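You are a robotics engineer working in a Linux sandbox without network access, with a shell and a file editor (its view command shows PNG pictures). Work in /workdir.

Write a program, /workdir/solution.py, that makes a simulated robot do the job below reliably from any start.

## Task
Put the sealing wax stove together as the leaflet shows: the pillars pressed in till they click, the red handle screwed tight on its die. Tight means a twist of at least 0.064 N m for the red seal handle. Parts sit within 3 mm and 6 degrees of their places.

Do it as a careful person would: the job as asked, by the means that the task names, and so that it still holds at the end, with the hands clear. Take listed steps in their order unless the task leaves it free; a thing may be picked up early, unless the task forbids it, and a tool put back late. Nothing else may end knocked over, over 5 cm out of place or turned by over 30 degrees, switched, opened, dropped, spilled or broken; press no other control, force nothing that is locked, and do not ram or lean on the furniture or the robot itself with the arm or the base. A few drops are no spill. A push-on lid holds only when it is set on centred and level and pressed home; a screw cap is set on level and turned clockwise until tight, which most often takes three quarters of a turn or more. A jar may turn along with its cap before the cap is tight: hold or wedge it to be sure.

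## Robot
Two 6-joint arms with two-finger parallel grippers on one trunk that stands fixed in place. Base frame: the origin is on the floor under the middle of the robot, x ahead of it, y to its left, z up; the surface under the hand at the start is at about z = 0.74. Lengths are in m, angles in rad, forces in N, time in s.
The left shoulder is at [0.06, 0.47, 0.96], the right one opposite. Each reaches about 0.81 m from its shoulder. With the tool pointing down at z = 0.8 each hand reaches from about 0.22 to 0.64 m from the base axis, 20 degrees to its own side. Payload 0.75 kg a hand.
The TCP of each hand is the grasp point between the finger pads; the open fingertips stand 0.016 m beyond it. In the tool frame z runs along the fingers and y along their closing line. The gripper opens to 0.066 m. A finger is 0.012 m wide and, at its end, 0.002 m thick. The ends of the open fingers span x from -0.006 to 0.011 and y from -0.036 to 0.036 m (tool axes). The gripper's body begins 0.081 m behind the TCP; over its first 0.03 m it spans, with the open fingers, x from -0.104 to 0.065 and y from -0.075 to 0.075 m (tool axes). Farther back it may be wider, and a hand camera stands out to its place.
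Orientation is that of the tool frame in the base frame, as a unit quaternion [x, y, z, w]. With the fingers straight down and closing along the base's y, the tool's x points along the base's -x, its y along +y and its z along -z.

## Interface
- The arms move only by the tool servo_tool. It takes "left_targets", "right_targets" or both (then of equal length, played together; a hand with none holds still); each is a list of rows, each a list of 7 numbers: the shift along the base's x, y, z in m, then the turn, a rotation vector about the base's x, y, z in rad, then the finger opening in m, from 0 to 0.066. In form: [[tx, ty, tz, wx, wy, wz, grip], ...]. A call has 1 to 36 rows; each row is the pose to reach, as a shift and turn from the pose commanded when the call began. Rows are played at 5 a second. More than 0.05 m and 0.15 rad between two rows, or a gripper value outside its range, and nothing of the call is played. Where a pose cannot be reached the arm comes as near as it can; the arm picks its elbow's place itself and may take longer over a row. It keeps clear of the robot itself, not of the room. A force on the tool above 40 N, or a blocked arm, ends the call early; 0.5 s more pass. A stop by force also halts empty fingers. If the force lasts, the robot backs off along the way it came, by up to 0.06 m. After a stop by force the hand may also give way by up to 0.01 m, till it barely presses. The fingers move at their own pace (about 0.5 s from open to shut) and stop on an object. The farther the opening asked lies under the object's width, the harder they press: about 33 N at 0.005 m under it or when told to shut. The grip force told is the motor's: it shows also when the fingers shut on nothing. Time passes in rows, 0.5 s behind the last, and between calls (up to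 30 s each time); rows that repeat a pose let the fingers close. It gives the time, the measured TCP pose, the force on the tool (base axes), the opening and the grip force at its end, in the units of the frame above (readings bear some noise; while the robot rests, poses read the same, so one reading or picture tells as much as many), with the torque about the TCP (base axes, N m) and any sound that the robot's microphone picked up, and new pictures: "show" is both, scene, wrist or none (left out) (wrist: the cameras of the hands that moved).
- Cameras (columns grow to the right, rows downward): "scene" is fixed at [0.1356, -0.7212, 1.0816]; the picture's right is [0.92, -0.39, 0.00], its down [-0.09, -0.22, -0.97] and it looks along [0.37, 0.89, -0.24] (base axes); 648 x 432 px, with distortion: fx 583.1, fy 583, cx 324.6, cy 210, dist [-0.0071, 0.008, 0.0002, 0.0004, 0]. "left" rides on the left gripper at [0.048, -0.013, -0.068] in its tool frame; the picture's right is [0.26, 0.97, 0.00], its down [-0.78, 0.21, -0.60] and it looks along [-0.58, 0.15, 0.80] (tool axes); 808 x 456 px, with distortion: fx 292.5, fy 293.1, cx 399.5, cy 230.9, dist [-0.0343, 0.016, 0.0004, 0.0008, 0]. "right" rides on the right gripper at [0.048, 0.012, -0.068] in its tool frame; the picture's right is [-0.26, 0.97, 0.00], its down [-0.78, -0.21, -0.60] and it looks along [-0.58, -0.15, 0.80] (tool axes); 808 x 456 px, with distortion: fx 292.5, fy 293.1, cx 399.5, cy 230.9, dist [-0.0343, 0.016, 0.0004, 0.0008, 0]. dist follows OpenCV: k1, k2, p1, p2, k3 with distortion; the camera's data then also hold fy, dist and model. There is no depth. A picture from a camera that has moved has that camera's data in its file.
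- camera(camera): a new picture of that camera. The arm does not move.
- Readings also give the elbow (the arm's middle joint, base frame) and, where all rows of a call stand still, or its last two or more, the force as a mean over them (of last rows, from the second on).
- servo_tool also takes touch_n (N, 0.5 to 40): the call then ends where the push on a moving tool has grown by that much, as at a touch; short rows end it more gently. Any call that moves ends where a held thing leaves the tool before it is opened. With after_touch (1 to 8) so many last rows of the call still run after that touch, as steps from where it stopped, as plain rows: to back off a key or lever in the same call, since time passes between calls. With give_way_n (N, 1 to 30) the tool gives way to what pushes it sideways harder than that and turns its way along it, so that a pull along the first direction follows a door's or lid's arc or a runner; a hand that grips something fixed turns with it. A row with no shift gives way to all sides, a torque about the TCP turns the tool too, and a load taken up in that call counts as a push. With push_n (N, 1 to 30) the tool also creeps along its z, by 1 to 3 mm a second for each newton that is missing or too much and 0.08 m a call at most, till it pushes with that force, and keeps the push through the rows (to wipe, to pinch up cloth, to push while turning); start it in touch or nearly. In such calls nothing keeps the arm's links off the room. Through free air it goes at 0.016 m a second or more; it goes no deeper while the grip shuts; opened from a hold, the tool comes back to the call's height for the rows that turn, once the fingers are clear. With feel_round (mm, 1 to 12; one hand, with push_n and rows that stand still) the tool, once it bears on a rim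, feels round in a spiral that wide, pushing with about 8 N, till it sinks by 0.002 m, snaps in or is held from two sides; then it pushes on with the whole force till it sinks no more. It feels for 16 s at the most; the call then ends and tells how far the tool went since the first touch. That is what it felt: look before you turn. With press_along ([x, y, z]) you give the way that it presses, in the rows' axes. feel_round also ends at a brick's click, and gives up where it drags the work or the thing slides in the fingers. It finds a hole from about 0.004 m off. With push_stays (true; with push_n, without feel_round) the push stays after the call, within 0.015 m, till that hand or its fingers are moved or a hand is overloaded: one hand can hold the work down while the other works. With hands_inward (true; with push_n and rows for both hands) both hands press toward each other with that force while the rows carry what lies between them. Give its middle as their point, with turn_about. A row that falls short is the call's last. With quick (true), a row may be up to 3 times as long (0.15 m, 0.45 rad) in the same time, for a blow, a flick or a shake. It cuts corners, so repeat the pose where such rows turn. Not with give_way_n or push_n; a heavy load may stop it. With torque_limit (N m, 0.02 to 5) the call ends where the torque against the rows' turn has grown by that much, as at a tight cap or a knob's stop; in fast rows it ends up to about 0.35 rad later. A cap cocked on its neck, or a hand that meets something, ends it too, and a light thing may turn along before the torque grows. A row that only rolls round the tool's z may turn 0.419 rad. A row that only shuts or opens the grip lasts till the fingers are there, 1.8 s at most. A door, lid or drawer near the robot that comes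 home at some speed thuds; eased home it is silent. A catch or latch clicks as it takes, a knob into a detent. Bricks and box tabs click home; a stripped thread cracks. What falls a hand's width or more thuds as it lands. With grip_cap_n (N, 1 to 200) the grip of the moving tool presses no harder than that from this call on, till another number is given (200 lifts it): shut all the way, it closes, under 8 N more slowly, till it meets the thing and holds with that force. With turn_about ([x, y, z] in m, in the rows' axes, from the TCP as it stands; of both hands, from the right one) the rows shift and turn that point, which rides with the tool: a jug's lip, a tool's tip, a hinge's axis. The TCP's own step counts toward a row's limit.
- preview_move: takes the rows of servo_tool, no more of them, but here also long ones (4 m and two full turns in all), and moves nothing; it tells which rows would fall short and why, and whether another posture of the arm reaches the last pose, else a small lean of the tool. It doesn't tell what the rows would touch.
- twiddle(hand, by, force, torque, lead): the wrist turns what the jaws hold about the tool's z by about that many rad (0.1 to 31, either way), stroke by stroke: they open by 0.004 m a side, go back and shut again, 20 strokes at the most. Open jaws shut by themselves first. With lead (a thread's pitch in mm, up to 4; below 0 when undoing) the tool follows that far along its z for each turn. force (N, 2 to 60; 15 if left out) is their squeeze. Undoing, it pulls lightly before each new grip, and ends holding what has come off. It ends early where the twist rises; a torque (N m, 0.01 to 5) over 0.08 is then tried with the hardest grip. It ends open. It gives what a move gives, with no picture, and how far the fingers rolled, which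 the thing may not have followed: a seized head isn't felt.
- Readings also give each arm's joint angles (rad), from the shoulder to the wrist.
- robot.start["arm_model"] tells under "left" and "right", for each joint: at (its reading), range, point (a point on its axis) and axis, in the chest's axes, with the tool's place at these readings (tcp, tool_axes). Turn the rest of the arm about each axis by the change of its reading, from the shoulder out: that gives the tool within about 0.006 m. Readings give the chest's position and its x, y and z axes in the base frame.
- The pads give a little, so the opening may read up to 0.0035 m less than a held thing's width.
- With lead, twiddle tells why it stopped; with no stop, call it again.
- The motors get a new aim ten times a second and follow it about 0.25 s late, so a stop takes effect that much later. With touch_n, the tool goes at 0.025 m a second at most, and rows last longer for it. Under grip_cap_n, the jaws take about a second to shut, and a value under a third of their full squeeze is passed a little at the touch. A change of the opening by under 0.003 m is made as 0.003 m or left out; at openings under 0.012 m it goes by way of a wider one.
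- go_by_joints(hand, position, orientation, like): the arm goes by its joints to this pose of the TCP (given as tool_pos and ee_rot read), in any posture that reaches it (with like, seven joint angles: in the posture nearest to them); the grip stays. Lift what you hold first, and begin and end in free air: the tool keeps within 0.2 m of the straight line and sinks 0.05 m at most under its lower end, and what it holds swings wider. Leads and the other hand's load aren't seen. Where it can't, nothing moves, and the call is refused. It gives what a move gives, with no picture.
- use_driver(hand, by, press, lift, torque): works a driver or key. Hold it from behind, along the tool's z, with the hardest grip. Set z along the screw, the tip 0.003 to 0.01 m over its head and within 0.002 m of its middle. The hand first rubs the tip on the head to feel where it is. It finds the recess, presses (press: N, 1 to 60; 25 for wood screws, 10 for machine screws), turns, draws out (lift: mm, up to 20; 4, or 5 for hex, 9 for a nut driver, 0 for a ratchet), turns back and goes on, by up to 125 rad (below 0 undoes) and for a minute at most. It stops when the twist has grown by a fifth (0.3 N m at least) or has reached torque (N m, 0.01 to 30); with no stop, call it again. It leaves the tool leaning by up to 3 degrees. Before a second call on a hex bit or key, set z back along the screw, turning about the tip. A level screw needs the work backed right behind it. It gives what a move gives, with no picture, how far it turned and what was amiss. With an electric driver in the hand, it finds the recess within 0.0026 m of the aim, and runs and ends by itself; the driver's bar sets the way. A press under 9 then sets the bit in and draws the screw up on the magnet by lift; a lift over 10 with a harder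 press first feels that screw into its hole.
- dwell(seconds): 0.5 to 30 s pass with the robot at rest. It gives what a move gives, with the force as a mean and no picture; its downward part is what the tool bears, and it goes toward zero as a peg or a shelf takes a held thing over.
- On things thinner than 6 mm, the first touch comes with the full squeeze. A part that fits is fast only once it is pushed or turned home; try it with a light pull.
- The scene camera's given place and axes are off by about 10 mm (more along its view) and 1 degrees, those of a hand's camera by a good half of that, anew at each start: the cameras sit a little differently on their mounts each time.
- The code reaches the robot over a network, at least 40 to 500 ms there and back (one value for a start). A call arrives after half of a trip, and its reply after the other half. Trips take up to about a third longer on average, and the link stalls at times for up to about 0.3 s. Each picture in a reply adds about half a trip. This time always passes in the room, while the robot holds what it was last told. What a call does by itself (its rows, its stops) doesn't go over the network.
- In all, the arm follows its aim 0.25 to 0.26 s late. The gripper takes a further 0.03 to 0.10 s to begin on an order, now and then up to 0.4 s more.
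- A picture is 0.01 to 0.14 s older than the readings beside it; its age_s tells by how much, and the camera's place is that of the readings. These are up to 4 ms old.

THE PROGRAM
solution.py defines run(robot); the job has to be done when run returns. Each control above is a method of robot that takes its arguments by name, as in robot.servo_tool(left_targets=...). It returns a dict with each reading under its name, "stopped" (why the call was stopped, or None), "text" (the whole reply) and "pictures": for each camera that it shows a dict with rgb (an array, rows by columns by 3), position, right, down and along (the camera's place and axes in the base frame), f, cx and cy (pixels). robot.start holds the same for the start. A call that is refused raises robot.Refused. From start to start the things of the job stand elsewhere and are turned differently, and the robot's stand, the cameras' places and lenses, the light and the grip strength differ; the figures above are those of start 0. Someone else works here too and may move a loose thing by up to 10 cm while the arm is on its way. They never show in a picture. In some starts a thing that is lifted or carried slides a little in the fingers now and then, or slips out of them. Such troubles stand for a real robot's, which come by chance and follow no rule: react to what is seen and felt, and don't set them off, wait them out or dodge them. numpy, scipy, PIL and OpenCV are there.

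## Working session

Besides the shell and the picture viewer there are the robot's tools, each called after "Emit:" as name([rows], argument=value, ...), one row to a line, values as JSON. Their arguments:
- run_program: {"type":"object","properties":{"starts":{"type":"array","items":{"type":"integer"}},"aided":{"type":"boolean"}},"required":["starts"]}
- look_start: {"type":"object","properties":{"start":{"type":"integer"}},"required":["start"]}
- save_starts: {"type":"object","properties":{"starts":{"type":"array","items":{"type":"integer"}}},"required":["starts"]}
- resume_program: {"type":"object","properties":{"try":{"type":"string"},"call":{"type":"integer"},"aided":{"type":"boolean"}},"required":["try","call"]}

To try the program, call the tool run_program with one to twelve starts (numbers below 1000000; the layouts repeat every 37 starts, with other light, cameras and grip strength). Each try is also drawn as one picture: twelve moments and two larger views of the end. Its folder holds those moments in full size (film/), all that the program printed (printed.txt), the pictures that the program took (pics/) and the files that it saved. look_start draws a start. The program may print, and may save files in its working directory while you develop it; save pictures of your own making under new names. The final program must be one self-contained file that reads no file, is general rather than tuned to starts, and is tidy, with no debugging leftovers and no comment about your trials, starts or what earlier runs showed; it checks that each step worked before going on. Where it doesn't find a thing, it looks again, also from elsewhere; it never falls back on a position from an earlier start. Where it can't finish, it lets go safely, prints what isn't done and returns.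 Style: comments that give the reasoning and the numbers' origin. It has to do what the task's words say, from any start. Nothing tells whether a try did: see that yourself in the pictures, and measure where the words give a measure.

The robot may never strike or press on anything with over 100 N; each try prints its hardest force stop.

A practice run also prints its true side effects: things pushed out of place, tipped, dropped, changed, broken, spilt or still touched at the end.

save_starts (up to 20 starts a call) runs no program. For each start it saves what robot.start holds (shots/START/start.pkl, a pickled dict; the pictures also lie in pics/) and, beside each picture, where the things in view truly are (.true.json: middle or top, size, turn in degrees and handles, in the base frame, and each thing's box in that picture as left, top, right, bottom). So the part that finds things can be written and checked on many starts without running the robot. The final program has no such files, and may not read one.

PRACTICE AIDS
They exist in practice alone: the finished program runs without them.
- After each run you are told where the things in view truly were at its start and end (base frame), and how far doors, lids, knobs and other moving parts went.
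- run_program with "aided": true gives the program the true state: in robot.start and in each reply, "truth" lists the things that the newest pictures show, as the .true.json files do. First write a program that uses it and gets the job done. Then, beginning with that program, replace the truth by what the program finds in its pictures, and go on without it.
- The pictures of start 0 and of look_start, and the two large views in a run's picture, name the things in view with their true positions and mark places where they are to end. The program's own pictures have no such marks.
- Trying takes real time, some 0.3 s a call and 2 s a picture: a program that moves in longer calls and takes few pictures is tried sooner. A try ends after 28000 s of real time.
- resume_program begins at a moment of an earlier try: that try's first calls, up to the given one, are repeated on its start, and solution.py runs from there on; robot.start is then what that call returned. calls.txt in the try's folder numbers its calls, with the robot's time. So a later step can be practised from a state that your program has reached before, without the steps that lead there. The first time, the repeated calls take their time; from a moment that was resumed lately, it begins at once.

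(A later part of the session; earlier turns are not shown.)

```bash
cd /workdir/dev; cat m_model.py
```

```text
from m_view import *
# ------------------------------------------------------------------ the kit
# The work frame has its origin on the felt under the middle of the walnut base,
# x away from the robot, y to its left, z up.  All sizes are the kit's own, in mm,
# measured from close-up pictures.

BASE_TOP = 18
STOVE = (0, 50)
CORNERS = [(21, -21), (21, 21), (-21, -21), (-21, 21)]
POCKET = (-25, -70)
FORK = (0, -22)
FORK_SEAT = 66.5
RACK_SLOTS = [(-10, 210), (-80, 210), (-10, 270), (-80, 270)]
HOB_RAILS = (-140, 110)
STAND = (30, -240)
FELT = ((-205, 105), (-315, 355))
TABLE = -7


def fixtures():
    """What is fixed on the project board; the cameras find their place by it."""
    rails = [Box((-175, -105), (110 + y - 3, 110 + y + 3), (0, 12), foot=False) for y in (-11, 11)]
    return [Body("felt", [Box(*FELT, (-0.01, 0), foot=False)]), Body("rails", rails),
            Body("rack", [Box((-105, 15), (185, 295), (0, 11), foot=False)]),
            Body("stand", [Box((10, 50), (-260, -220), (0, 14), foot=False), Mark(*STAND, 14, 9.35)]),
            Body("rest", [Box((-135, -105), (-221.6, -211.8), (0, 10), foot=False)])]


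def base_shape():
    """The walnut base with its recesses and the spoon's fork; it lies loose on the felt."""
    sx, sy = STOVE
    solids = [Box((-50, 50), (-100, 100), (0, BASE_TOP), foot=False),
              Mark(sx, sy, BASE_TOP, 19.55), Mark(*POCKET, BASE_TOP, 12.6, square=True),
              Lathe([(BASE_TOP, 4.8), (23, 2.95), (64.4, 2.95)], rims=(0,), at=FORK),
              Box((-9.3, 9.3), (-24.9, -19.1), (64.4, FORK_SEAT))]
    solids += [Box(x, (-24.9, -19.1), (FORK_SEAT, 73), foot=False) for x in ((-9.3, -7.25), (7.25, 9.3))]
    return solids + [Mark(sx + x, sy + y, BASE_TOP, 3.2) for x, y in CORNERS]


def rod(a, b, profile, rims=()):
    """A turned solid whose axis runs from a towards b (mm)."""
    return Placed(Lathe(profile, rims), pose(np.multiply(a, MM), turn_onto(EZ, np.subtract(b, a))))


def shape_of(kind):
    """A part's solids; its origin is the middle of its foot, z up when assembled."""
    if kind == "pillar":
        return [Lathe([(8, 5.9), (52, 5.9)]), Lathe([(0, 2.2), (1.3, 2.95), (8, 2.95)], rims=(0,)),
                Lathe([(52, 2.95), (58.7, 2.95), (60, 2.2)], rims=(2,))]
    if kind == "tea light":
        return [Lathe([(0, 18.9), (20, 19.2)])]
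    if kind == "hob":
        marks = [Mark(x, y, z, r, facing=f) for z, f in ((0, -1), (5, 1))
                 for x, y, r in [(0, 0, 13.4)] + [(x, y, 3.6) for x, y in CORNERS]]
        return [Box((-28, 28), (-28, 28), (0, 5))] + marks
    if kind == "die":
        return [Box((-11.8, 11.8), (-11.8, 11.8), (0, 17.7)),
                Lathe([(17.7, 3.95), (25.5, 3.95), (27, 2.9)], rims=(2,))]
    if kind == "handle":
        return [Lathe([(0, 8.3), (12.1, 8.3), (24.6, 7.25), (46.6, 13.4), (60, 13.3), (67.8, 6.6)], rims=(0, 1))]
    # The spoon: its bowl with the wax in it, and along x the wire and the wooden grip.
    return [Lathe([(0, 7.8), (11, 16.05)], rims=(1,)), Mark(0, 0, 11.4, 11.85),
            rod((16, 0, 11.3), (32.6, 0, 15.5), [(0, 1.2), (17, 1.2)]),
            rod((32.6, 0, 15.5), (41, 0, 15.8), [(0, 1.2), (8, 1.2)]),
            rod((0, 0, 15.8), (1, 0, 15.8), [(40.5, 3.85), (44.4, 5.9), (103, 5), (105.6, 3.8)], rims=(0,))]


# ----------------------------------------------------------------- the hand
# Tool frame, mm.  A finger is a wedge whose end is 9.7 wide about x = 2.6.
# Its cross-sections are: z, the span of x, and the span of y from its inner face.

PAD_X = 2.6 * MM
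FINGER = [(16, (-2.2, 7.5), (0, 2.3)), (-20, (-15.1, 14.9), (3.4, 17.5)), (-38, (-21.5, 19), (5.2, 24.5)),
          (-46, (-24.5, 26), (6, 26)), (-54, (-27, 29), (7, 27.5)), (-70, (-20, 21), (8, 28))]
FINGER_LINES = [((7.47, -0.17, 16), (-2.17, -0.17, 16), 0.15, 0.85, 8),
                ((-2.17, -0.17, 16), (-18.66, 4.37, -30), 0.04, 1.0, 50),
                ((7.47, 2.27, 16), (14.85, 17.48, -20), 0.06, 0.9, 50)]


def on_finger(points, side, opening):
    """Points of one finger (mm, from its inner face) in the tool frame (m)."""
    return (np.array(points, float) * MM + opening / 2 * EY) * (1, side, 1)


# The rest of the hand, as cross-sections (z, span of x, span of y): the fingers'
# rail, the hand camera, a second camera's housing opposite it, and the wrist.
HOUSINGS = [[(-70, (-40, 30), (-75, 75)), (-115, (-40, 30), (-75, 75))],
            [(-70, (35, 60), (-28, 28)), (-82, (30, 65), (-28, 28)), (-111, (30, 65), (-28, 28))],
            [(-92, (-98, -62), (-28, 28)), (-120, (-112, -40), (-28, 28)), (-142, (-100, -35), (-28, 28))],
            [(-115, (-35, 35), (-45, 45)), (-230, (-35, 35), (-35, 35))]]


# The deck that the arms stand on, in the robot's frame, with 12 mm to spare.
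DECK = ((-300, 207), (-700, 700), (600, 849))


def skin(sections, step):
    """Points about `step` apart on a solid lofted through these cross-sections."""
    def between_ends(a, b):
        return np.linspace(a, b, 2 + int(np.abs(np.subtract(b, a)).max() / step))

    rows = np.array([(z, *xs, *ys) for z, xs, ys in sections], float)
    points = []
    for k, (z, x0, x1, y0, y1) in enumerate(np.vstack([between_ends(a, b) for a, b in zip(rows, rows[1:])])):
        points += [(x, y, z) for x in between_ends(x0, x1) for y in between_ends(y0, y1)
                   if k == 0 or x in (x0, x1) or y in (y0, y1)]
    return np.array(points)


FINGER_SKIN = np.vstack([skin(FINGER[:2], 4), skin(FINGER[1:], 9)])
HOUSING_SKIN = np.vstack([skin(sections, 12) for sections in HOUSINGS]) * MM
HAND_CORNERS = np.array([(x, y, z) for z, xs, ys in sum(HOUSINGS, []) for x in xs for y in ys]) * MM


def hand_skin(opening):
    return np.vstack([on_finger(FINGER_SKIN, side, opening) for side in (-1, 1)] + [HOUSING_SKIN])
```

```bash
cd /workdir/dev; cat m_fit.py m_kin.py
```

```text
from m_model import *
# ------------------------------------------------- fitting shapes to pictures

def spread(shift, turn):
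    """Covariance of a pose from its sigmas in mm and degrees (one or three each)."""
    return np.diag(np.r_[np.ones(3) * np.multiply(shift, MM), np.ones(3) * np.multiply(turn, DEG)] ** 2)


def visible_edges(view, bodies, blockers, spacing=5):
    """Edge samples of these bodies that the view shows, about `spacing` px apart."""
    pieces = []
    for body in bodies:
        near = max(min(body.distance(view.eye[None])[0], 0.6), 0.06)
        pieces.append(body.edges(view.eye, near * spacing / view.focal[0]))
    X, T = joined(pieces)
    ok = (apply(inv(view.T), X)[:, 2] > 0.02) & view.shows(view.project(X))
    X, T = X[ok], T[ok]
    for body in list(bodies) + [b for b in blockers if b not in bodies]:
        if len(X):
            ok = ~body.blocks(view.eye, X)
            X, T = X[ok], T[ok]
    return X, T


class Matches:
    """Model edge points in one view, each with the picture's edges near it."""

    def __init__(self, view, X, T, reach):
        self.view, self.X, self.uv = view, X, view.project(X)
        along = unit(view.project(X + 1e-4 * T) - self.uv)
        self.normal = np.c_[-along[:, 1], along[:, 0]]
        self.offset, strength = view.edges_across(self.uv, self.normal, reach)
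        # Grain makes steps of up to 4 % of the brightness; real edges mostly over 20 %.
        self.trust = np.clip((strength - 0.04) / 0.16, 0, 1)

    def across(self, X):
        return ((self.view.project(X) - self.uv) * self.normal).sum(-1)

    def weigh(self, D, pivot, scale):
        """Residuals, robust weights and Jacobian, with the model moved by D."""
        X = apply(D, self.X)
        at = self.across(X[None] + np.vstack([np.zeros(3), 1e-5 * np.eye(3)])[:, None])
        slope = (at[1:] - at[0]).T / 1e-5
        miss = self.offset - at[0][:, None]
        weight = self.trust / (1 + (miss / scale) ** 2) ** 2
        best = weight.argmax(1)[:, None]
        miss, weight = (np.take_along_axis(a, best, 1)[:, 0] for a in (miss, weight))
        return miss, weight, np.c_[slope, np.cross(X - pivot, slope)]


class Fit:
    """What a fit found: its information matrix, and how many samples met an edge."""

    def __init__(self, info, hits, count):
        self.info, self.hits, self.count = info, hits, count
        self.share = hits / max(count, 1)


# Edges are found to about 0.3 px, but some ten neighbours err alike.
EDGE_VARIANCE = 0.3 ** 2 * 10


def fit_pose(views, sample, mover, prior, cov, reaches, pivot):
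    """Move mover.T, a body or the one view's camera, till the edges agree.

    sample(view) gives the model's edge points; prior and cov (about the pivot)
    hold the pose in the directions that the pictures leave open.
    """
    is_camera = mover is views[0]
    stiffness = np.linalg.inv(cov)
    result = Fit(np.zeros((6, 6)), 0, 0)
    for reach in reaches:
        found = [(view, *sample(view)) for view in views]
        found = [Matches(*f, reach) for f in found if len(f[1])]
        if not found:
            return Fit(np.zeros((6, 6)), 0, 0)
        start = mover.T
        for scale in np.array([0.6, 0.45, 0.35, 0.35]) * reach:
            D = np.eye(4) if is_camera else mover.T @ inv(start)
            miss, weight, J = (np.concatenate(a) for a in zip(*(m.weigh(D, pivot, scale) for m in found)))
            J = -J if is_camera else J
            weighted = J.T * weight / (EDGE_VARIANCE * max(1.0, scale) ** 2)
            info = weighted @ J
            pull = weighted @ miss + stiffness @ change(mover.T, prior, pivot)
            mover.T = nudged(mover.T, np.linalg.solve(info + stiffness, pull), pivot)
        result = Fit(info, weight.sum(), len(weight))
    return result


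def edge_field(view, blur):
    """Per pixel, how strongly and which way edges run, for coarse searches."""
    g = cv2.GaussianBlur(view.rgb, (0, 0), blur)
    level = 25 + g.mean(2, keepdims=True)
    gx, gy = (cv2.Sobel(g, -1, *d) * blur / 8 / level for d in ((1, 0), (0, 1)))
    field = np.dstack([(gx * gx).sum(2), (gx * gy).sum(2), (gy * gy).sum(2)])
    field /= field[..., :1] + field[..., 2:] + 0.06 ** 2
    field[view.hidden] = 0
    return field


def field_scores(view, field, X, T):
    """For each row of edge points X with tangents T, the agreement with the field."""
    uv = view.project(X)
    t = unit(view.project(X + 1e-4 * T) - uv)
    tx, ty = t[..., 0], t[..., 1]
    uv = uv.astype(np.float32)
    f = cv2.remap(field, uv[..., 0], uv[..., 1], cv2.INTER_LINEAR)
    # Edges along the tangent count in full, crossing ones by half against it.
    return (f[..., 0] * (ty * ty - tx * tx / 2) - f[..., 1] * 3 * tx * ty
            + f[..., 2] * (tx * tx - ty * ty / 2)).sum(-1)


def likely_poses(views, sample, mover, cov, pivot, blur, tries=3000, keep=4):
    """Draw poses around mover.T as cov spreads them; return the best few."""
    is_camera = mover is views[0]
    draws = np.random.default_rng(0).multivariate_normal(np.zeros(6), cov, tries)
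    draws[0] = 0
    R = Rotation.from_rotvec(draws[:, 3:]).as_matrix()
    score = np.zeros(tries)
    for view in views:
        X, T = (a[::max(1, len(a) // 150)] for a in sample(view))
        if not len(X):
            continue
        if is_camera:
            X, T = (X - pivot - draws[:, None, :3]) @ R + pivot, T @ R
        else:
            X, T = (X - pivot) @ R.swapaxes(1, 2) + pivot + draws[:, None, :3], T @ R.swapaxes(1, 2)
        score += field_scores(view, edge_field(view, blur), X, T)
    return [nudged(mover.T, draws[k], pivot) for k in np.argsort(-score)[:keep]]


def best_fit(views, sample, mover, starts, cov, reaches, pivot):
    """Fit from each of several starting poses and keep the one that meets most edges."""
    prior, tried = mover.T, []
    for T in starts:
        mover.T = T
        fit = fit_pose(views, sample, mover, prior, cov, reaches, pivot)
        tried.append((fit, mover.T))
    fit, mover.T = max(tried, key=lambda t: t[0].hits * t[0].share)
    return fit


def finger_edges(opening):
    X, T = [], []
    for side in (-1, 1):
        for a, b, first, last, count in FINGER_LINES:
            a, b = on_finger([a, b], side, opening)
            X.append(a + np.linspace(first, last, count)[:, None] * (b - a))
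            T.append(np.tile(unit(b - a), (count, 1)))
    return np.vstack(X), np.vstack(T)


def find_mount(view, told, opening):
    """Where the camera sits on the hand, from the outline of the open fingers."""
    view.T = told
    X, T = finger_edges(opening)
    uv = view.project(X[::3])
    t = unit(view.project(X[::3] + 1e-4 * T[::3]) - uv)
    normal = np.c_[-t[:, 1], t[:, 0]]
    inside = view.project(np.array([on_finger((2, 6, -3), np.sign(y), opening) for y in X[::3, 1]]))
    normal *= np.sign(((uv - inside) * normal).sum(1))[:, None]
    light = np.log(cv2.GaussianBlur(view.rgb, (0, 0), 1.5).max(2) + 15)

    def lit(uv):
        uv = uv.astype(np.float32)
        return cv2.remap(light, uv[..., 0], uv[..., 1], cv2.INTER_LINEAR, borderMode=cv2.BORDER_REPLICATE)

    # The black fingers are darker than all behind them; mounts are off by some 6 mm.
    shift = np.zeros(3)
    for span, step, gap in ((21, 1.5, 5), (2, 0.5, 2)):
        grid = np.arange(-span, span + 0.1, step) * MM
        grid = np.stack(np.meshgrid(grid, grid, grid), -1).reshape(-1, 3) + shift
        uv = view.project(X[None, ::3] - grid[:, None])
        shift = grid[np.clip(lit(uv + gap * normal) - lit(uv - gap * normal), -0.6, 0.6).mean(1).argmax()]
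    view.T = shifted(told, shift)
    fit = fit_pose([view], lambda v: (X, T), view, told, spread(6, 0.6), (6, 4, 2), told[:3, 3])
    return view.T, fit.share


def finger_mask(view, mount, opening):
    """The pixels that the hand's own fingers cover, with a margin of 4 px."""
    mask = np.zeros((view.height, view.width), np.uint8)
    rings = np.array([[(x, y, z) for x in xs for y in ys] for z, xs, ys in FINGER])
    for side in (-1, 1):
        for a, b in zip(rings, rings[1:]):
            corners = np.vstack([a, b])
            skin = corners[:, None] + np.linspace(0, 1, 8)[:, None, None, None] * (corners - corners[:, None])
            C = apply(inv(mount), on_finger(skin.reshape(-1, 3), side, opening))
            uv = view.pixels(C[(np.abs(C[:, :2]) < 2.5 * C[:, 2:]).all(1)])
            if len(uv):
                cv2.fillConvexPoly(mask, cv2.convexHull(uv.round().astype(np.int32)), 1)
    return cv2.dilate(mask, np.ones((9, 9), np.uint8)) > 0
from m_fit import *
# ------------------------------------------------------------ the arm's build
# Six joints, all right-handed: waist (z), shoulder (y), elbow (y), forearm (z),
# wrist (y), roll (z).  At zero the arm points straight up.

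def turn_about(axis, a):
    """Rotations about a coordinate axis, by one angle or by an array of them."""
    i, j = (axis + 1) % 3, (axis + 2) % 3
    R = np.zeros(np.shape(a) + (3, 3))
    R[..., axis, axis] = 1
    R[..., i, i] = R[..., j, j] = np.cos(a)
    R[..., j, i] = np.sin(a)
    R[..., i, j] = -R[..., j, i]
    return R


def turn_y(a):
    return turn_about(1, a)


def turn_z(a):
    return turn_about(2, a)


def leaning(heading, lean, roll=0.0):
    """Tool axes with the fingers leaning from straight down towards the heading."""
    return turn_z(heading) @ turn_y(np.pi - lean) @ turn_z(roll)


class Chain:
    """Forward and inverse kinematics of one arm, in the robot's base frame."""

    def __init__(self, model, chest):
        point = np.array(model["point"], float)
        self.shoulder = point[1] + chest
        upper = point[3] - point[1]
        self.upper = norm(upper)
        self.fore = norm(point[5] - point[3])
        self.hand = norm(model["tcp"] - point[5])
        # The upper arm is cranked: its line leans ahead of the shoulder's reading.
        ahead = np.cross(unit(model["axis"][1]), EZ)
        self.crank = np.arctan2(upper @ ahead, upper[2]) - model["at"][1]
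        self.limits = np.array(model["range"], float)[[0, 1, 3, 4, 5, 6]]
        # One arm is the other's mirror image: it counts its z joints the other way.
        mirror = np.sign(model["axis"][0][2])
        self.signs = np.array([mirror, 1, 1, mirror, 1, mirror])

    def frames(self, q):
        """The tool's pose, and each joint's axis and a point on it."""
        waist = turn_z(q[0])
        elbow = self.shoulder + waist @ turn_y(q[1] + self.crank)[:, 2] * self.upper
        fore = waist @ turn_y(q[1] + q[2])
        wrist = elbow + fore[:, 2] * self.fore
        rolled = fore @ turn_z(q[3])
        R = rolled @ turn_y(q[4]) @ turn_z(q[5])
        axes = np.array([EZ, waist[:, 1], waist[:, 1], fore[:, 2], rolled[:, 1], R[:, 2]])
        points = np.array([self.shoulder, self.shoulder, elbow, wrist, wrist, wrist])
        return pose(wrist + R[:, 2] * self.hand, R), axes, points

    def forward(self, q):
        return self.frames(q)[0]

    def jacobian(self, q):
        T, axes, points = self.frames(q)
        return np.vstack([np.cross(axes, T[:3, 3] - points).T, axes.T])

    def to_wrist(self, T):
        return T[..., :3, 3] - T[..., :3, 2] * self.hand - self.shoulder

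    def inverse(self, T, like=None):
        """Joint angles for tool poses, elbow up; a far wrist is drawn in to full stretch."""
        x, y, z = np.moveaxis(self.to_wrist(T), -1, 0)
        a, b = self.upper, self.fore
        bend = np.arccos(np.clip((x * x + y * y + z * z - a * a - b * b) / (2 * a * b), -1, 1))
        lift = np.arctan2(b * np.sin(bend), a + b * np.cos(bend))
        q1, q2, q3 = np.arctan2(y, x), np.arctan2(np.hypot(x, y), z) - lift - self.crank, bend + self.crank
        R = (turn_z(q1) @ turn_y(q2 + q3)).swapaxes(-1, -2) @ T[..., :3, :3]
        q4, q5 = np.arctan2(R[..., 1, 2], R[..., 0, 2]), np.arccos(np.clip(R[..., 2, 2], -1, 1))
        q6 = np.arctan2(R[..., 2, 1], -R[..., 2, 0])
        # The wrist has two postures for each pose; take the one nearer to `like`.
        flip = np.abs(wrap(q4 - (0.0 if like is None else like[3]))) > np.pi / 2
        return np.stack([q1, q2, q3, wrap(q4 + np.pi * flip), q5 * (1 - 2 * flip), wrap(q6 + np.pi * flip)], -1)

    def strain(self, q):
        """How awkward these postures are for fine work; infinite beyond the joints' range."""
        spare = np.minimum(q - self.limits[:, 0], self.limits[:, 1] - q) - (0, 0.03, 0.05, 0, 0.1, 0.15)
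        bend = q[..., 2] - self.crank
        # A stretched arm steers coarsely, and a straight wrist can't steer sideways.
        cost = (np.clip(0.8 - bend, 0, None) / 0.4) ** 2 + 0.15 * q[..., 3] ** 2 + 0.05 * q[..., 5] ** 2
        cost += (0.2 + np.sin(q[..., 3]) ** 2) * 2 * np.exp(-(q[..., 4] / 0.25) ** 2)
        return np.where((spare.min(-1) > 0) & (bend > 0.3), cost, np.inf)

    def levers(self, q):
        """Gravity's pull on each joint, as a share of its pull on the stretched arm."""
        T, axes, points = self.frames(q)
        # Rough shares of the arm's weight: at the elbow, the wrist and mid-hand.
        weights = ((0.40, points[2], 2), (0.35, points[3], 3), (0.25, (points[3] + T[:3, 3]) / 2, 6))
        torque = np.zeros(6)
        for share, place, joints in weights:
            torque[:joints] += share * (np.cross(place - points[:joints], -EZ) * axes[:joints]).sum(1)
        return torque / np.array([1, 0.5, 0.2, 0.025, 0.025, 1])


class PoseError:
    """A Kalman filter for how far the hand truly lies from where it is read.

    The error is a sum of: an offset at each joint; a shift and turn fixed in the
    room; one fixed in the hand; bending and play under gravity; and a rest that
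    is forgotten as the arm moves on.  The sigmas follow the robot's data sheet
    (some millimetres and 2 to 6 degrees in all).
    """

    SIGMA = np.r_[[0.008] * 3, [0.035] * 3, [0.006] * 3, [0.004] * 3, [0.001] * 3, [0.006] * 3,
                  [0.008] * 2, [0.02] * 2, [0.012] * 2]
    REST = np.array([0.0015, 0.0012, 0.0012, 0.007, 0.004, 0.007])

    def __init__(self, chain, q):
        self.chain, self.q = chain, q
        self.state = np.zeros(len(self.SIGMA) + 6)
        self.cov = np.diag(np.r_[self.SIGMA, self.REST] ** 2)

    def kept(self, q):
        return np.exp(-norm(q - self.q) / 0.5)

    def design(self, q):
        J, R, lever = self.chain.jacobian(q), self.chain.forward(q)[:3, :3], self.chain.levers(q)
        return np.hstack([J, np.eye(6), np.kron(np.eye(2), R), J[:, 1:5] * lever[1:5],
                          J[:, 3:5] * np.tanh(lever[3:5] / 0.1), J])

    def at(self, q):
        """The error at these joint angles, as a change of pose about the TCP."""
        state = self.state.copy()
        state[-6:] *= self.kept(q)
        return self.design(q) @ state

    def advance(self, q):
        """Follow the arm to q; returns the covariance of the error there."""
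        keep = np.r_[np.ones(len(self.SIGMA)), np.full(6, 0.97 * self.kept(q))]
        self.state = keep * self.state
        self.cov = np.outer(keep, keep) * self.cov
        self.cov[-6:, -6:] += np.diag((1 - keep[-6:] ** 2) * self.REST ** 2)
        self.q = q
        H = self.design(q)
        return H @ self.cov @ H.T + spread(0.2, 0.08)

    def correct(self, seen, info):
        """Take in a picture: `seen` is the fitted error, with this filter as its prior."""
        H = self.design(self.q)
        prior = H @ self.cov @ H.T + spread(0.2, 0.08)
        gain = self.cov @ H.T @ np.linalg.inv(prior)
        after = np.linalg.inv(np.linalg.inv(prior) + info)
        self.state = self.state + gain @ (seen - H @ self.state)
        self.cov = self.cov - gain @ (prior - after) @ gain.T
```

```bash
cd /workdir/dev; cat m_arm.py m_plan.py m_scene.py
```

```text
from m_kin import *
# ------------------------------------------------------------ moving one hand

OPEN = 0.066
ROWS_A_CALL = 36
STIFFNESS = np.array([43, 265, 227, 10, 37, 10])  # N m per rad, of each joint


class Play:
    """How far each joint rests from its command: sag, and friction either way.

    lag = sag * lever + bias - way * (friction + loaded * |lever|), where way is
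    the sign of the joint's last movement.  The four figures per joint start from
    measured means (mrad) and are learnt from every free move.
    """

    MEAN = np.array([[0, 0, 1.5, 0], [27, 0, 4, 14], [9, 0, 3, 6],
                     [4, 0, 3, 0], [4, 0, 4, 0], [0, 0, 3, 0]]) * 1e-3
    SIGMA = np.array([[0, 1, 1, 0], [8, 4, 3, 5], [5, 3, 3, 3],
                      [4, 2, 2, 1], [4, 2, 2, 1], [0, 2, 2, 0]]) * 1e-3
    SCATTER = 3e-3

    def __init__(self, chain):
        self.chain, self.figures = chain, self.MEAN.copy()
        self.cov = np.array([np.diag(s ** 2) for s in self.SIGMA])

    def terms(self, q, way):
        lever = self.chain.levers(q)
        return np.c_[lever, np.ones(6), -way, -way * np.abs(lever)]

    def lag(self, q, way):
        return (self.terms(q, way) * self.figures).sum(1)

    def learn(self, q, way, lag):
        for j, h in enumerate(self.terms(q, way)):
            miss = lag[j] - h @ self.figures[j]
            if abs(way[j]) == 1 and abs(miss) < 0.03:
                gain = self.cov[j] @ h / (h @ self.cov[j] @ h + self.SCATTER ** 2)
                self.figures[j] += gain * miss
                self.cov[j] += np.diag(self.SIGMA[j] ** 2) * 0.01 - np.outer(gain, h @ self.cov[j])


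def between(A, B, shift, turn):
    """Poses from A (left out) to B in steps of at most this shift and turn."""
    d = change(A, B)
    n = max(1, int(np.ceil(max(norm(d[:3]) / shift, norm(d[3:]) / turn))))
    return [nudged(A, d * k / n) for k in range(1, n + 1)]


class Hand:
    """One arm with its gripper and camera.  T is where the tool truly is."""

    def __init__(self, robot, name):
        self.robot, self.name = robot, name
        start = robot.start
        self.chain = Chain(start["arm_model"][name], np.array(start["chest position"]))
        self.held, self.hold, self.grip, self.heard = None, None, OPEN, ""
        self.take_in(start)
        self.error, self.play = PoseError(self.chain, self.q), Play(self.chain)
        self.command, self.in_step = self.read, False
        self.mount = None

    def take_in(self, reply):
        self.reply = reply
        R = Rotation.from_quat(reply[self.name + "_ee_rot"]).as_matrix()
        self.read = pose(reply[self.name + "_tool_pos"], R)
        angles = np.delete(reply[self.name + "_joint angles"], 2) * self.chain.signs
        self.q = self.chain.inverse(self.read, angles)
        self.opening = reply[self.name + "_grip_width"]
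        self.heard += reply.get("heard", "") + " "

    @property
    def T(self):
        return nudged(self.read, self.error.at(self.q))

    def joints_for(self, T, like):
        """The joint readings at which the tool truly lies at T."""
        q = self.chain.inverse(T, like)
        for _ in range(2):
            q = self.chain.inverse(nudged(T, -self.error.at(q)), q)
        return q

    def send(self, commands, grip=None, **options):
        """Play these commanded poses, in as many calls as it takes; tells what stopped them."""
        self.grip = self.grip if grip is None else float(np.clip(grip, 0, OPEN))
        queue = list(commands)
        while queue:
            # A row may be 0.05 m and 0.15 rad long; a rotation vector folds over at half a turn.
            rows = [np.zeros(6)]
            while queue and len(rows) <= ROWS_A_CALL and norm(rows[-1][3:]) < 2.6:
                step = change(self.command, queue[0]) - rows[-1]
                parts = np.ceil(max(norm(step[:3]) / 0.0495, norm(step[3:]) / 0.149, 1))
                rows.append(rows[-1] + step / parts)
                if parts == 1:
                    queue.pop(0)
            targets = [row.tolist() + [self.grip] for row in rows[1:]]
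            self.take_in(self.robot.servo_tool(**{self.name + "_targets": targets}, **options))
            if self.reply["stopped"] or "out of reach" in self.reply["text"]:
                # The robot then takes the measured pose for its command.
                self.command, self.in_step = self.read, False
                return self.reply["stopped"] or "out of reach"
            self.command = nudged(self.command, rows[-1])
        return None

    def squeeze(self, opening, force=200):
        """Move the fingers alone; such a row lasts till they are there."""
        self.send([self.command], grip=opening, grip_cap_n=force)

    def commanded(self, q, way, push=(0, 0, 0)):
        """The pose to command for the joints to read q while the tool pushes with this force."""
        torque = self.chain.jacobian(q)[:3].T @ push
        return self.chain.forward(q - self.play.lag(q, way) + torque / STIFFNESS)

    def follow(self, path, settle=True, push=(0, 0, 0), free=True, **options):
        """Play joint angles, leading each joint by its sag and friction."""
        start, way, commands = self.q, np.zeros(6), []
        for before, q in zip([start] + path, path):
            way = np.clip(way + (q - before) / 0.002, -1, 1)
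            commands.append(self.commanded(q, way, push))
        if not settle:
            return self.send(commands, **options)
        # A joint left at the edge of its friction creeps on, so the lead is taken back on arrival.
        stopped = self.send(commands + commands[-1:] * 2 + [self.commanded(path[-1], np.zeros(6))], **options)
        if free and self.in_step:
            moved = (np.abs(self.q - start) > 0.01) * way
            self.play.learn(self.q, moved, self.q - self.chain.inverse(commands[-1], self.q))
        return stopped

    def line(self, waypoints, step):
        """Joint angles that take the tool straight through these true poses."""
        path, here, q = [], self.T, self.q
        for goal in waypoints:
            for T in between(here, goal, step, 4 * step):
                q = self.joints_for(T, q)
                path.append(q)
            here = goal
        return path

    def move(self, *waypoints, step=0.03, **options):
        return self.follow(self.line(waypoints, step), **options)

    def swing(self, stops, **options):
        """Go through free air from one set of joint angles to the next, at a brisk pace."""
        path = []
        for a, b in zip([self.q] + stops, stops):
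            poses = [self.chain.forward(q) for q in np.linspace(a, b, 5)]
            pace = max(max(norm(d[:3]) / 0.044, norm(d[3:]) / 0.125) for d in map(change, poses, poses[1:]))
            path += list(np.linspace(a, b, 2 + int(max(4 * pace, np.abs(b - a).max() / 0.15)))[1:])
        stopped = self.follow(path, **options)
        if not stopped and not self.in_step:
            self.fix_command()
        return stopped

    def fix_command(self):
        """Rows count from the command, which isn't told; going by the joints sets it outright."""
        C = self.command
        try:
            self.take_in(self.robot.go_by_joints(
                hand=self.name, position=C[:3, 3].tolist(), like=np.insert(self.q * self.chain.signs, 2, 0).tolist(),
                orientation=Rotation.from_matrix(C[:3, :3]).as_quat().tolist()))
            self.in_step = not self.reply["stopped"]
        except self.robot.Refused:
            pass

    def strain(self, T):
        """How awkward each of these true tool poses is to work at."""
        return self.chain.strain(self.chain.inverse(T @ inv(self.T) @ self.read))

    def centred(self, point):
        """The tool's pose, moved along its closing line till this point is midway between the pads."""
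        T = self.T
        return shifted(T, T[:3, 1] * (T[:3, 1] @ (point - T[:3, 3])))

    def heading(self, p):
        return np.arctan2(*(p - self.chain.shoulder)[1::-1])

    def viewpoint(self, p, distance):
        """A tool pose from which the camera sees this point above the fingertips, and its cost."""
        sight = self.mount[:3, 3] + distance * self.mount[:3, :3] @ unit([0, -0.36, 1])
        leans = np.arange(-15, 50, 5) * DEG
        poses = np.array([pose(p - R @ sight, R) for R in leaning(self.heading(p), leans)])
        costs = 3 * self.strain(poses) + (leans / 0.4) ** 2
        return poses[costs.argmin()], costs.min()

    def calibrate(self, picture):
        view = View(picture)
        self.mount, share = find_mount(view, inv(self.read) @ view.told, self.opening)
        return share

    def look(self, landmarks, blockers=()):
        """Take a picture, and correct the hand's pose by the landmarks in it."""
        view = View(self.robot.camera(camera=self.name)["pictures"][self.name])
        view.hidden = finger_mask(view, self.mount, self.opening)
        cov, T = self.error.advance(self.q), self.T
        view.T, pivot = T @ self.mount, T[:3, 3]

        def sample(v):
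            return visible_edges(v, landmarks, blockers)

        if np.sqrt(np.diag(cov)[3:]).max() > 0.8 * DEG:
            starts = likely_poses([view], sample, view, cov, pivot, 3)
            fit = best_fit([view], sample, view, starts, cov, (12, 6, 3, 2), pivot)
        else:
            fit = fit_pose([view], sample, view, view.T, cov, (8, 4, 2), pivot)
        view.fit = fit
        if fit.share > 0.4 and fit.count > 20:
            self.error.correct(change(self.read, view.T @ inv(self.mount)), fit.info)
        view.T = self.T @ self.mount
        return view
from m_arm import *
# -------------------------------------------------------- ways to hold a part

PINCH = np.array([2.6, 0, 12]) * MM  # where the pads bear: 4 mm behind the fingertips


def pinches(place, width, leans, bearings=(0,), sides=(0,), depths=(0,), dislike=0.0):
    """Tool poses in a part's frame, their widths, and how little each is liked.

    The fingers pinch at a place (mm), close across a bearing, and lean from the
    part's axis, the camera on the low side at a positive lean.  `sides` tilts
    the closing line, for a lying round grip; `depths` draws the fingers back.
    """
    poses, costs = [], []
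    for bearing, lean, side, depth in product(bearings, leans, sides, depths):
        R = turn_about(0, side * DEG) @ leaning(bearing * DEG, lean * DEG)
        poses.append(pose(np.multiply(place, MM) - R @ (PINCH - depth * MM * EZ), R))
        costs.append(dislike + abs(depth - depths[0]) / 3)
    return np.array(poses), np.full(len(poses), width * MM), np.array(costs)


def gape(width):
    """The opening that goes round a thing with 9 mm to spare on each side."""
    return min(width + 18 * MM, OPEN)


class Kind:
    """What goes for all parts of one kind; lengths are given in mm."""

    def __init__(self, name, entry, drop, turns, grasps, rest=(0, 0), force=200, length=None):
        self.name, self.force, self.solids = name, force, shape_of(name)
        # How far above its seat it meets its fit, and how far above it is let go.
        self.entry, self.drop = entry * MM, drop * MM
        # The turns that leave it looking the same: about its axis and, given a length, end for end.
        self.turns = pose(R=turn_z(np.arange(turns) * 2 * np.pi / turns))
        if length:
            self.turns = np.vstack([self.turns, pose(length * MM * EZ, turn_y(np.pi)) @ self.turns])
        self.grasps, self.widths, self.dislike = (np.concatenate(a) for a in zip(*grasps))
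        self.points = Body(name, self.solids).outline()
        # How it lies on a flat top when left alone (its origin's height, its tilt), centred on a spot.
        self.rest = pose(rest[0] * MM * EZ, turn_y(rest[1] * DEG))
        X = apply(self.rest, self.points)
        self.rest = shifted(self.rest, (X.min(0) + X.max(0)) * (-0.5, -0.5, 0))


def kinds():
    steep, any_lean = range(-40, 60, 5), range(-70, 125, 5)
    spoon = [pinches((x, 0, 15.8), 11.3, steep, (0, 180), range(-35, 36, 5), (0, -2), dislike)
             for x, dislike in ((52, 0), (90, 1.5))]
    table = [
        # The cup is thin aluminium: 10 N holds its 15 g and leaves no dent.
        Kind("tea light", 9, 4.5, 24, [pinches((0, 0, 13), 38, any_lean)], force=10),
        Kind("pillar", 8, 2, 24, [pinches((0, 0, 27), 11.8, any_lean, depths=(0, -2))], rest=(5.9, 90), length=60),
        Kind("hob", 8, 1, 4, [pinches((0, 0, 2.5), 56, steep, depths=(0, -2))]),
        Kind("spoon", 8, 1, 1, spoon, rest=(0.9, 6.5)),
        Kind("die", 10, 5.5, 4, [pinches((0, 0, 13), 23.6, any_lean),
                                 pinches((0, 0, 24.5), 7.9, range(10, 50, 5), range(0, 90, 15), dislike=3)]),
        Kind("handle", 9, 6, 24, [pinches((0, 0, 52), 26.4, any_lean, depths=(2, 0))], rest=(8.3, 83.8))]
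    return {kind.name: kind for kind in table}


class Part(Body):
    """A part of the kit.  `seat` is its place in the base's frame."""

    def __init__(self, kind, seat, T=None):
        super().__init__(kind.name, kind.solids, T)
        self.kind, self.seat = kind, seat
        self.known, self.seated = T is not None, False
        self.views = []


def room(X, bodies):
    """How far each point is from the nearest of these bodies, up to 5 cm."""
    gap = np.full(len(X), 0.05)
    for body in bodies:
        local = apply(inv(body.T), X)
        for s in body.bulk:
            near = ((local - s.centre) ** 2).sum(1) < (s.span + 0.05) ** 2
            if near.any():
                gap[near] = np.minimum(gap[near], s.distance(local[near]))
    return gap


def clearance(T, opening, bodies):
    """The hand's room to spare beyond its errors: 1 mm at the tips, 8 mm at its body."""
    X = hand_skin(opening)
    return (room(apply(T, X), bodies) - np.interp(X[:, 2], (-70 * MM, 16 * MM), (8 * MM, 1 * MM))).min()


def crowding(T, opening, bodies):
    """A cost for a tight approach along the fingers to this pose; infinite if it collides."""
    spare = clearance(T, opening, bodies)
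    if spare > 0:
        spare = min(spare, clearance(backed(T, 0.02), opening, bodies), clearance(backed(T, 0.05), opening, bodies))
    return 2 * max(0.0, 1 - spare / (4 * MM)) ** 2 if spare > 0 else np.inf


def pose_costs(hand, T, floor):
    """Quick costs of many tool poses; infinite if the hand's body is on the floor or the deck.

    Besides the arm's strain, a level closing line counts, and a lean of about
    15 degrees with the camera on the low side, where it sees a part's foot.
    """
    x, z = (T[..., k, :3] @ HAND_CORNERS.T + T[..., k, 3:] for k in (0, 2))
    on_deck = (x < (DECK[0][1] + 8) * MM) & (z < (DECK[2][1] + 8) * MM)
    fine = (z.min(-1) > floor + 8 * MM) & ~on_deck.any(-1) & (np.abs(T[..., 2, 1]) < 0.6)
    T, costs = T[fine], np.full(fine.shape, np.inf)
    lean, side = np.arctan2(-T[:, 2, 0], -T[:, 2, 2]) / DEG, np.arcsin(T[:, 2, 1]) / DEG
    costs[fine] = hand.strain(T) + ((lean - 15) / 50) ** 2 + (np.clip(lean - 50, 0, None) / 15) ** 2 + (side / 20) ** 2
    return costs


def cheapest(costs, extra, tries=150):
    """The index for which costs + extra(index) is least; extra is slow and never negative."""
    best, least = None, np.inf
    for k in np.argsort(costs, axis=None)[:tries]:
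        index = np.unravel_index(k, costs.shape)
        if costs[index] + 0.2 >= least:
            break
        total = costs[index] + extra(*index)
        if total < least:
            best, least = index, total
    return best, least


def grasp_costs(hand, kind, T, floor):
    """The tool poses that hold a part at T, by its turn and by grasp, and their quick costs."""
    tools = T @ kind.turns[:, None] @ kind.grasps
    return tools, pose_costs(hand, tools, floor)


class Transfer:
    """The best way for one hand to take a part from one pose to another.

    The part, taken as turned by `turn` (which leaves it the same), is held by `grasp`.
    """

    def __init__(self, hand, kind, start, goal, bodies, floor):
        self.hand, self.goal = hand, goal
        (picks, pick_costs), (places, place_costs) = (grasp_costs(hand, kind, T, floor) for T in (start, goal))
        least = pick_costs.min(0) + place_costs.min(0)

        def pick(g):
            return cheapest(pick_costs[:, g], lambda k: crowding(picks[k, g], gape(kind.widths[g]), bodies), 8)

        def place(g):
            return cheapest(place_costs[:, g], lambda k: crowding(places[k, g], kind.widths[g] + 0.010, bodies), 8)

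        def extra(g):
            cost = pick(g)[1]
            return cost + place(g)[1] - least[g] if cost < np.inf else cost

        best, self.cost = cheapest(least + kind.dislike, extra)
        if best is not None:
            self.grasp, self.width = kind.grasps[best], kind.widths[best]
            self.turn = kind.turns[pick(*best)[0]]
from m_plan import *
# ------------------------------------------------------- where everything is

def refit(body, views, blockers, cov, search=False):
    """Fit a body to these views, with cov for how far it may be from where it is thought."""
    def sample(view):
        return visible_edges(view, [body], blockers, 3)

    pivot = body.middle
    starts = likely_poses(views, sample, body, cov, pivot, 2.5, 1500) if search else [body.T]
    return best_fit(views, sample, body, starts, cov, (10, 5, 3, 2), pivot)


class Scene:
    """The board, the base and the parts, all in the robot's base frame."""

    def __init__(self, work):
        self.work, self.floor = work, work[2, 3] - 2 * MM
        self.fixed = fixtures()
        for body in self.fixed:
            body.T = work
        self.ground = Body("ground", [Box((-900, 900), (-900, 900), (-99, TABLE)), Box(*FELT, (-99, 0))], work)
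        self.deck = Body("deck", [Box(*DECK)])
        self.base = Body("base", base_shape(), work)
        self.leaflet = None
        kind = kinds()

        def at(x, y, z, turn=0.0):
            return pose(np.multiply((x, y, z), MM), turn_z(turn))

        sx, sy = STOVE
        self.tea_light = Part(kind["tea light"], at(sx, sy, 9))
        self.pillars = [Part(kind["pillar"], at(sx + x, sy + y, BASE_TOP - 8), work @ at(*slot, 3))
                        for (x, y), slot in zip(CORNERS, RACK_SLOTS)]
        self.hob = Part(kind["hob"], at(sx, sy, 62), work @ at(*HOB_RAILS, 12))
        self.spoon = Part(kind["spoon"], at(sx, sy, 58, -np.pi / 2))
        self.die = Part(kind["die"], at(*POCKET, 8))
        self.handle = Part(kind["handle"], at(*POCKET, 8 + 17.7))
        self.parts = [self.tea_light, *self.pillars, self.hob, self.spoon, self.die, self.handle]

    def things(self, but=None):
        """All that stands on the ground, as far as its place is known."""
        bodies = self.fixed[1:] + [self.base, self.leaflet] + [p for p in self.parts if p.known]
        return [b for b in bodies if b is not None and b is not but]

    def obstacles(self, but=None):
        return [self.ground, self.deck] + self.things(but)

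    def free_spots(self, part):
        """Level poses on the felt, 5 cm from its rim and 8 cm apart, as far from other things as may be."""
        (x0, x1), (y0, y1) = FELT
        X = np.array([(x, y, 0) for x in range(x0 + 50, x1 - 49, 15) for y in range(y0 + 50, y1 - 49, 15)]) * MM
        gaps, spots = room(apply(self.work, X), self.things(part)), []
        for k in np.argsort(-gaps, kind="stable"):
            if gaps[k] > 0.03 and all(norm(X[k] - spot) > 0.08 for spot in spots):
                spots.append(X[k])
        return [self.work @ pose(spot) for spot in spots]

    def level(self, T):
        """The pose on the felt with the place and heading of T."""
        T = inv(self.work) @ T
        return self.work @ pose((*T[:2, 3], 0), turn_z(np.arctan2(T[1, 0], T[0, 0])))

    def follow_base(self, view):
        """Refit the base: it may have been nudged, and the fits go by how it looks from here."""
        base, before = self.base, self.base.T
        for search, cov in ((False, spread((3, 3, 1.5), (0.4, 0.4, 1))), (True, spread((10, 10, 1.5), (0.4, 0.4, 4)))):
            base.T = self.level(before)
            fit = refit(base, [view], self.things(base), cov, search)
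            if fit.count < 60 or fit.share > 0.5:
                break
        view.base_fit = fit
        if fit.count < 60 or fit.share <= 0.5:
            base.T = before
            return False
        for part in self.parts:
            if part.seated:
                part.T = base.T @ inv(before) @ part.T
        return True
```

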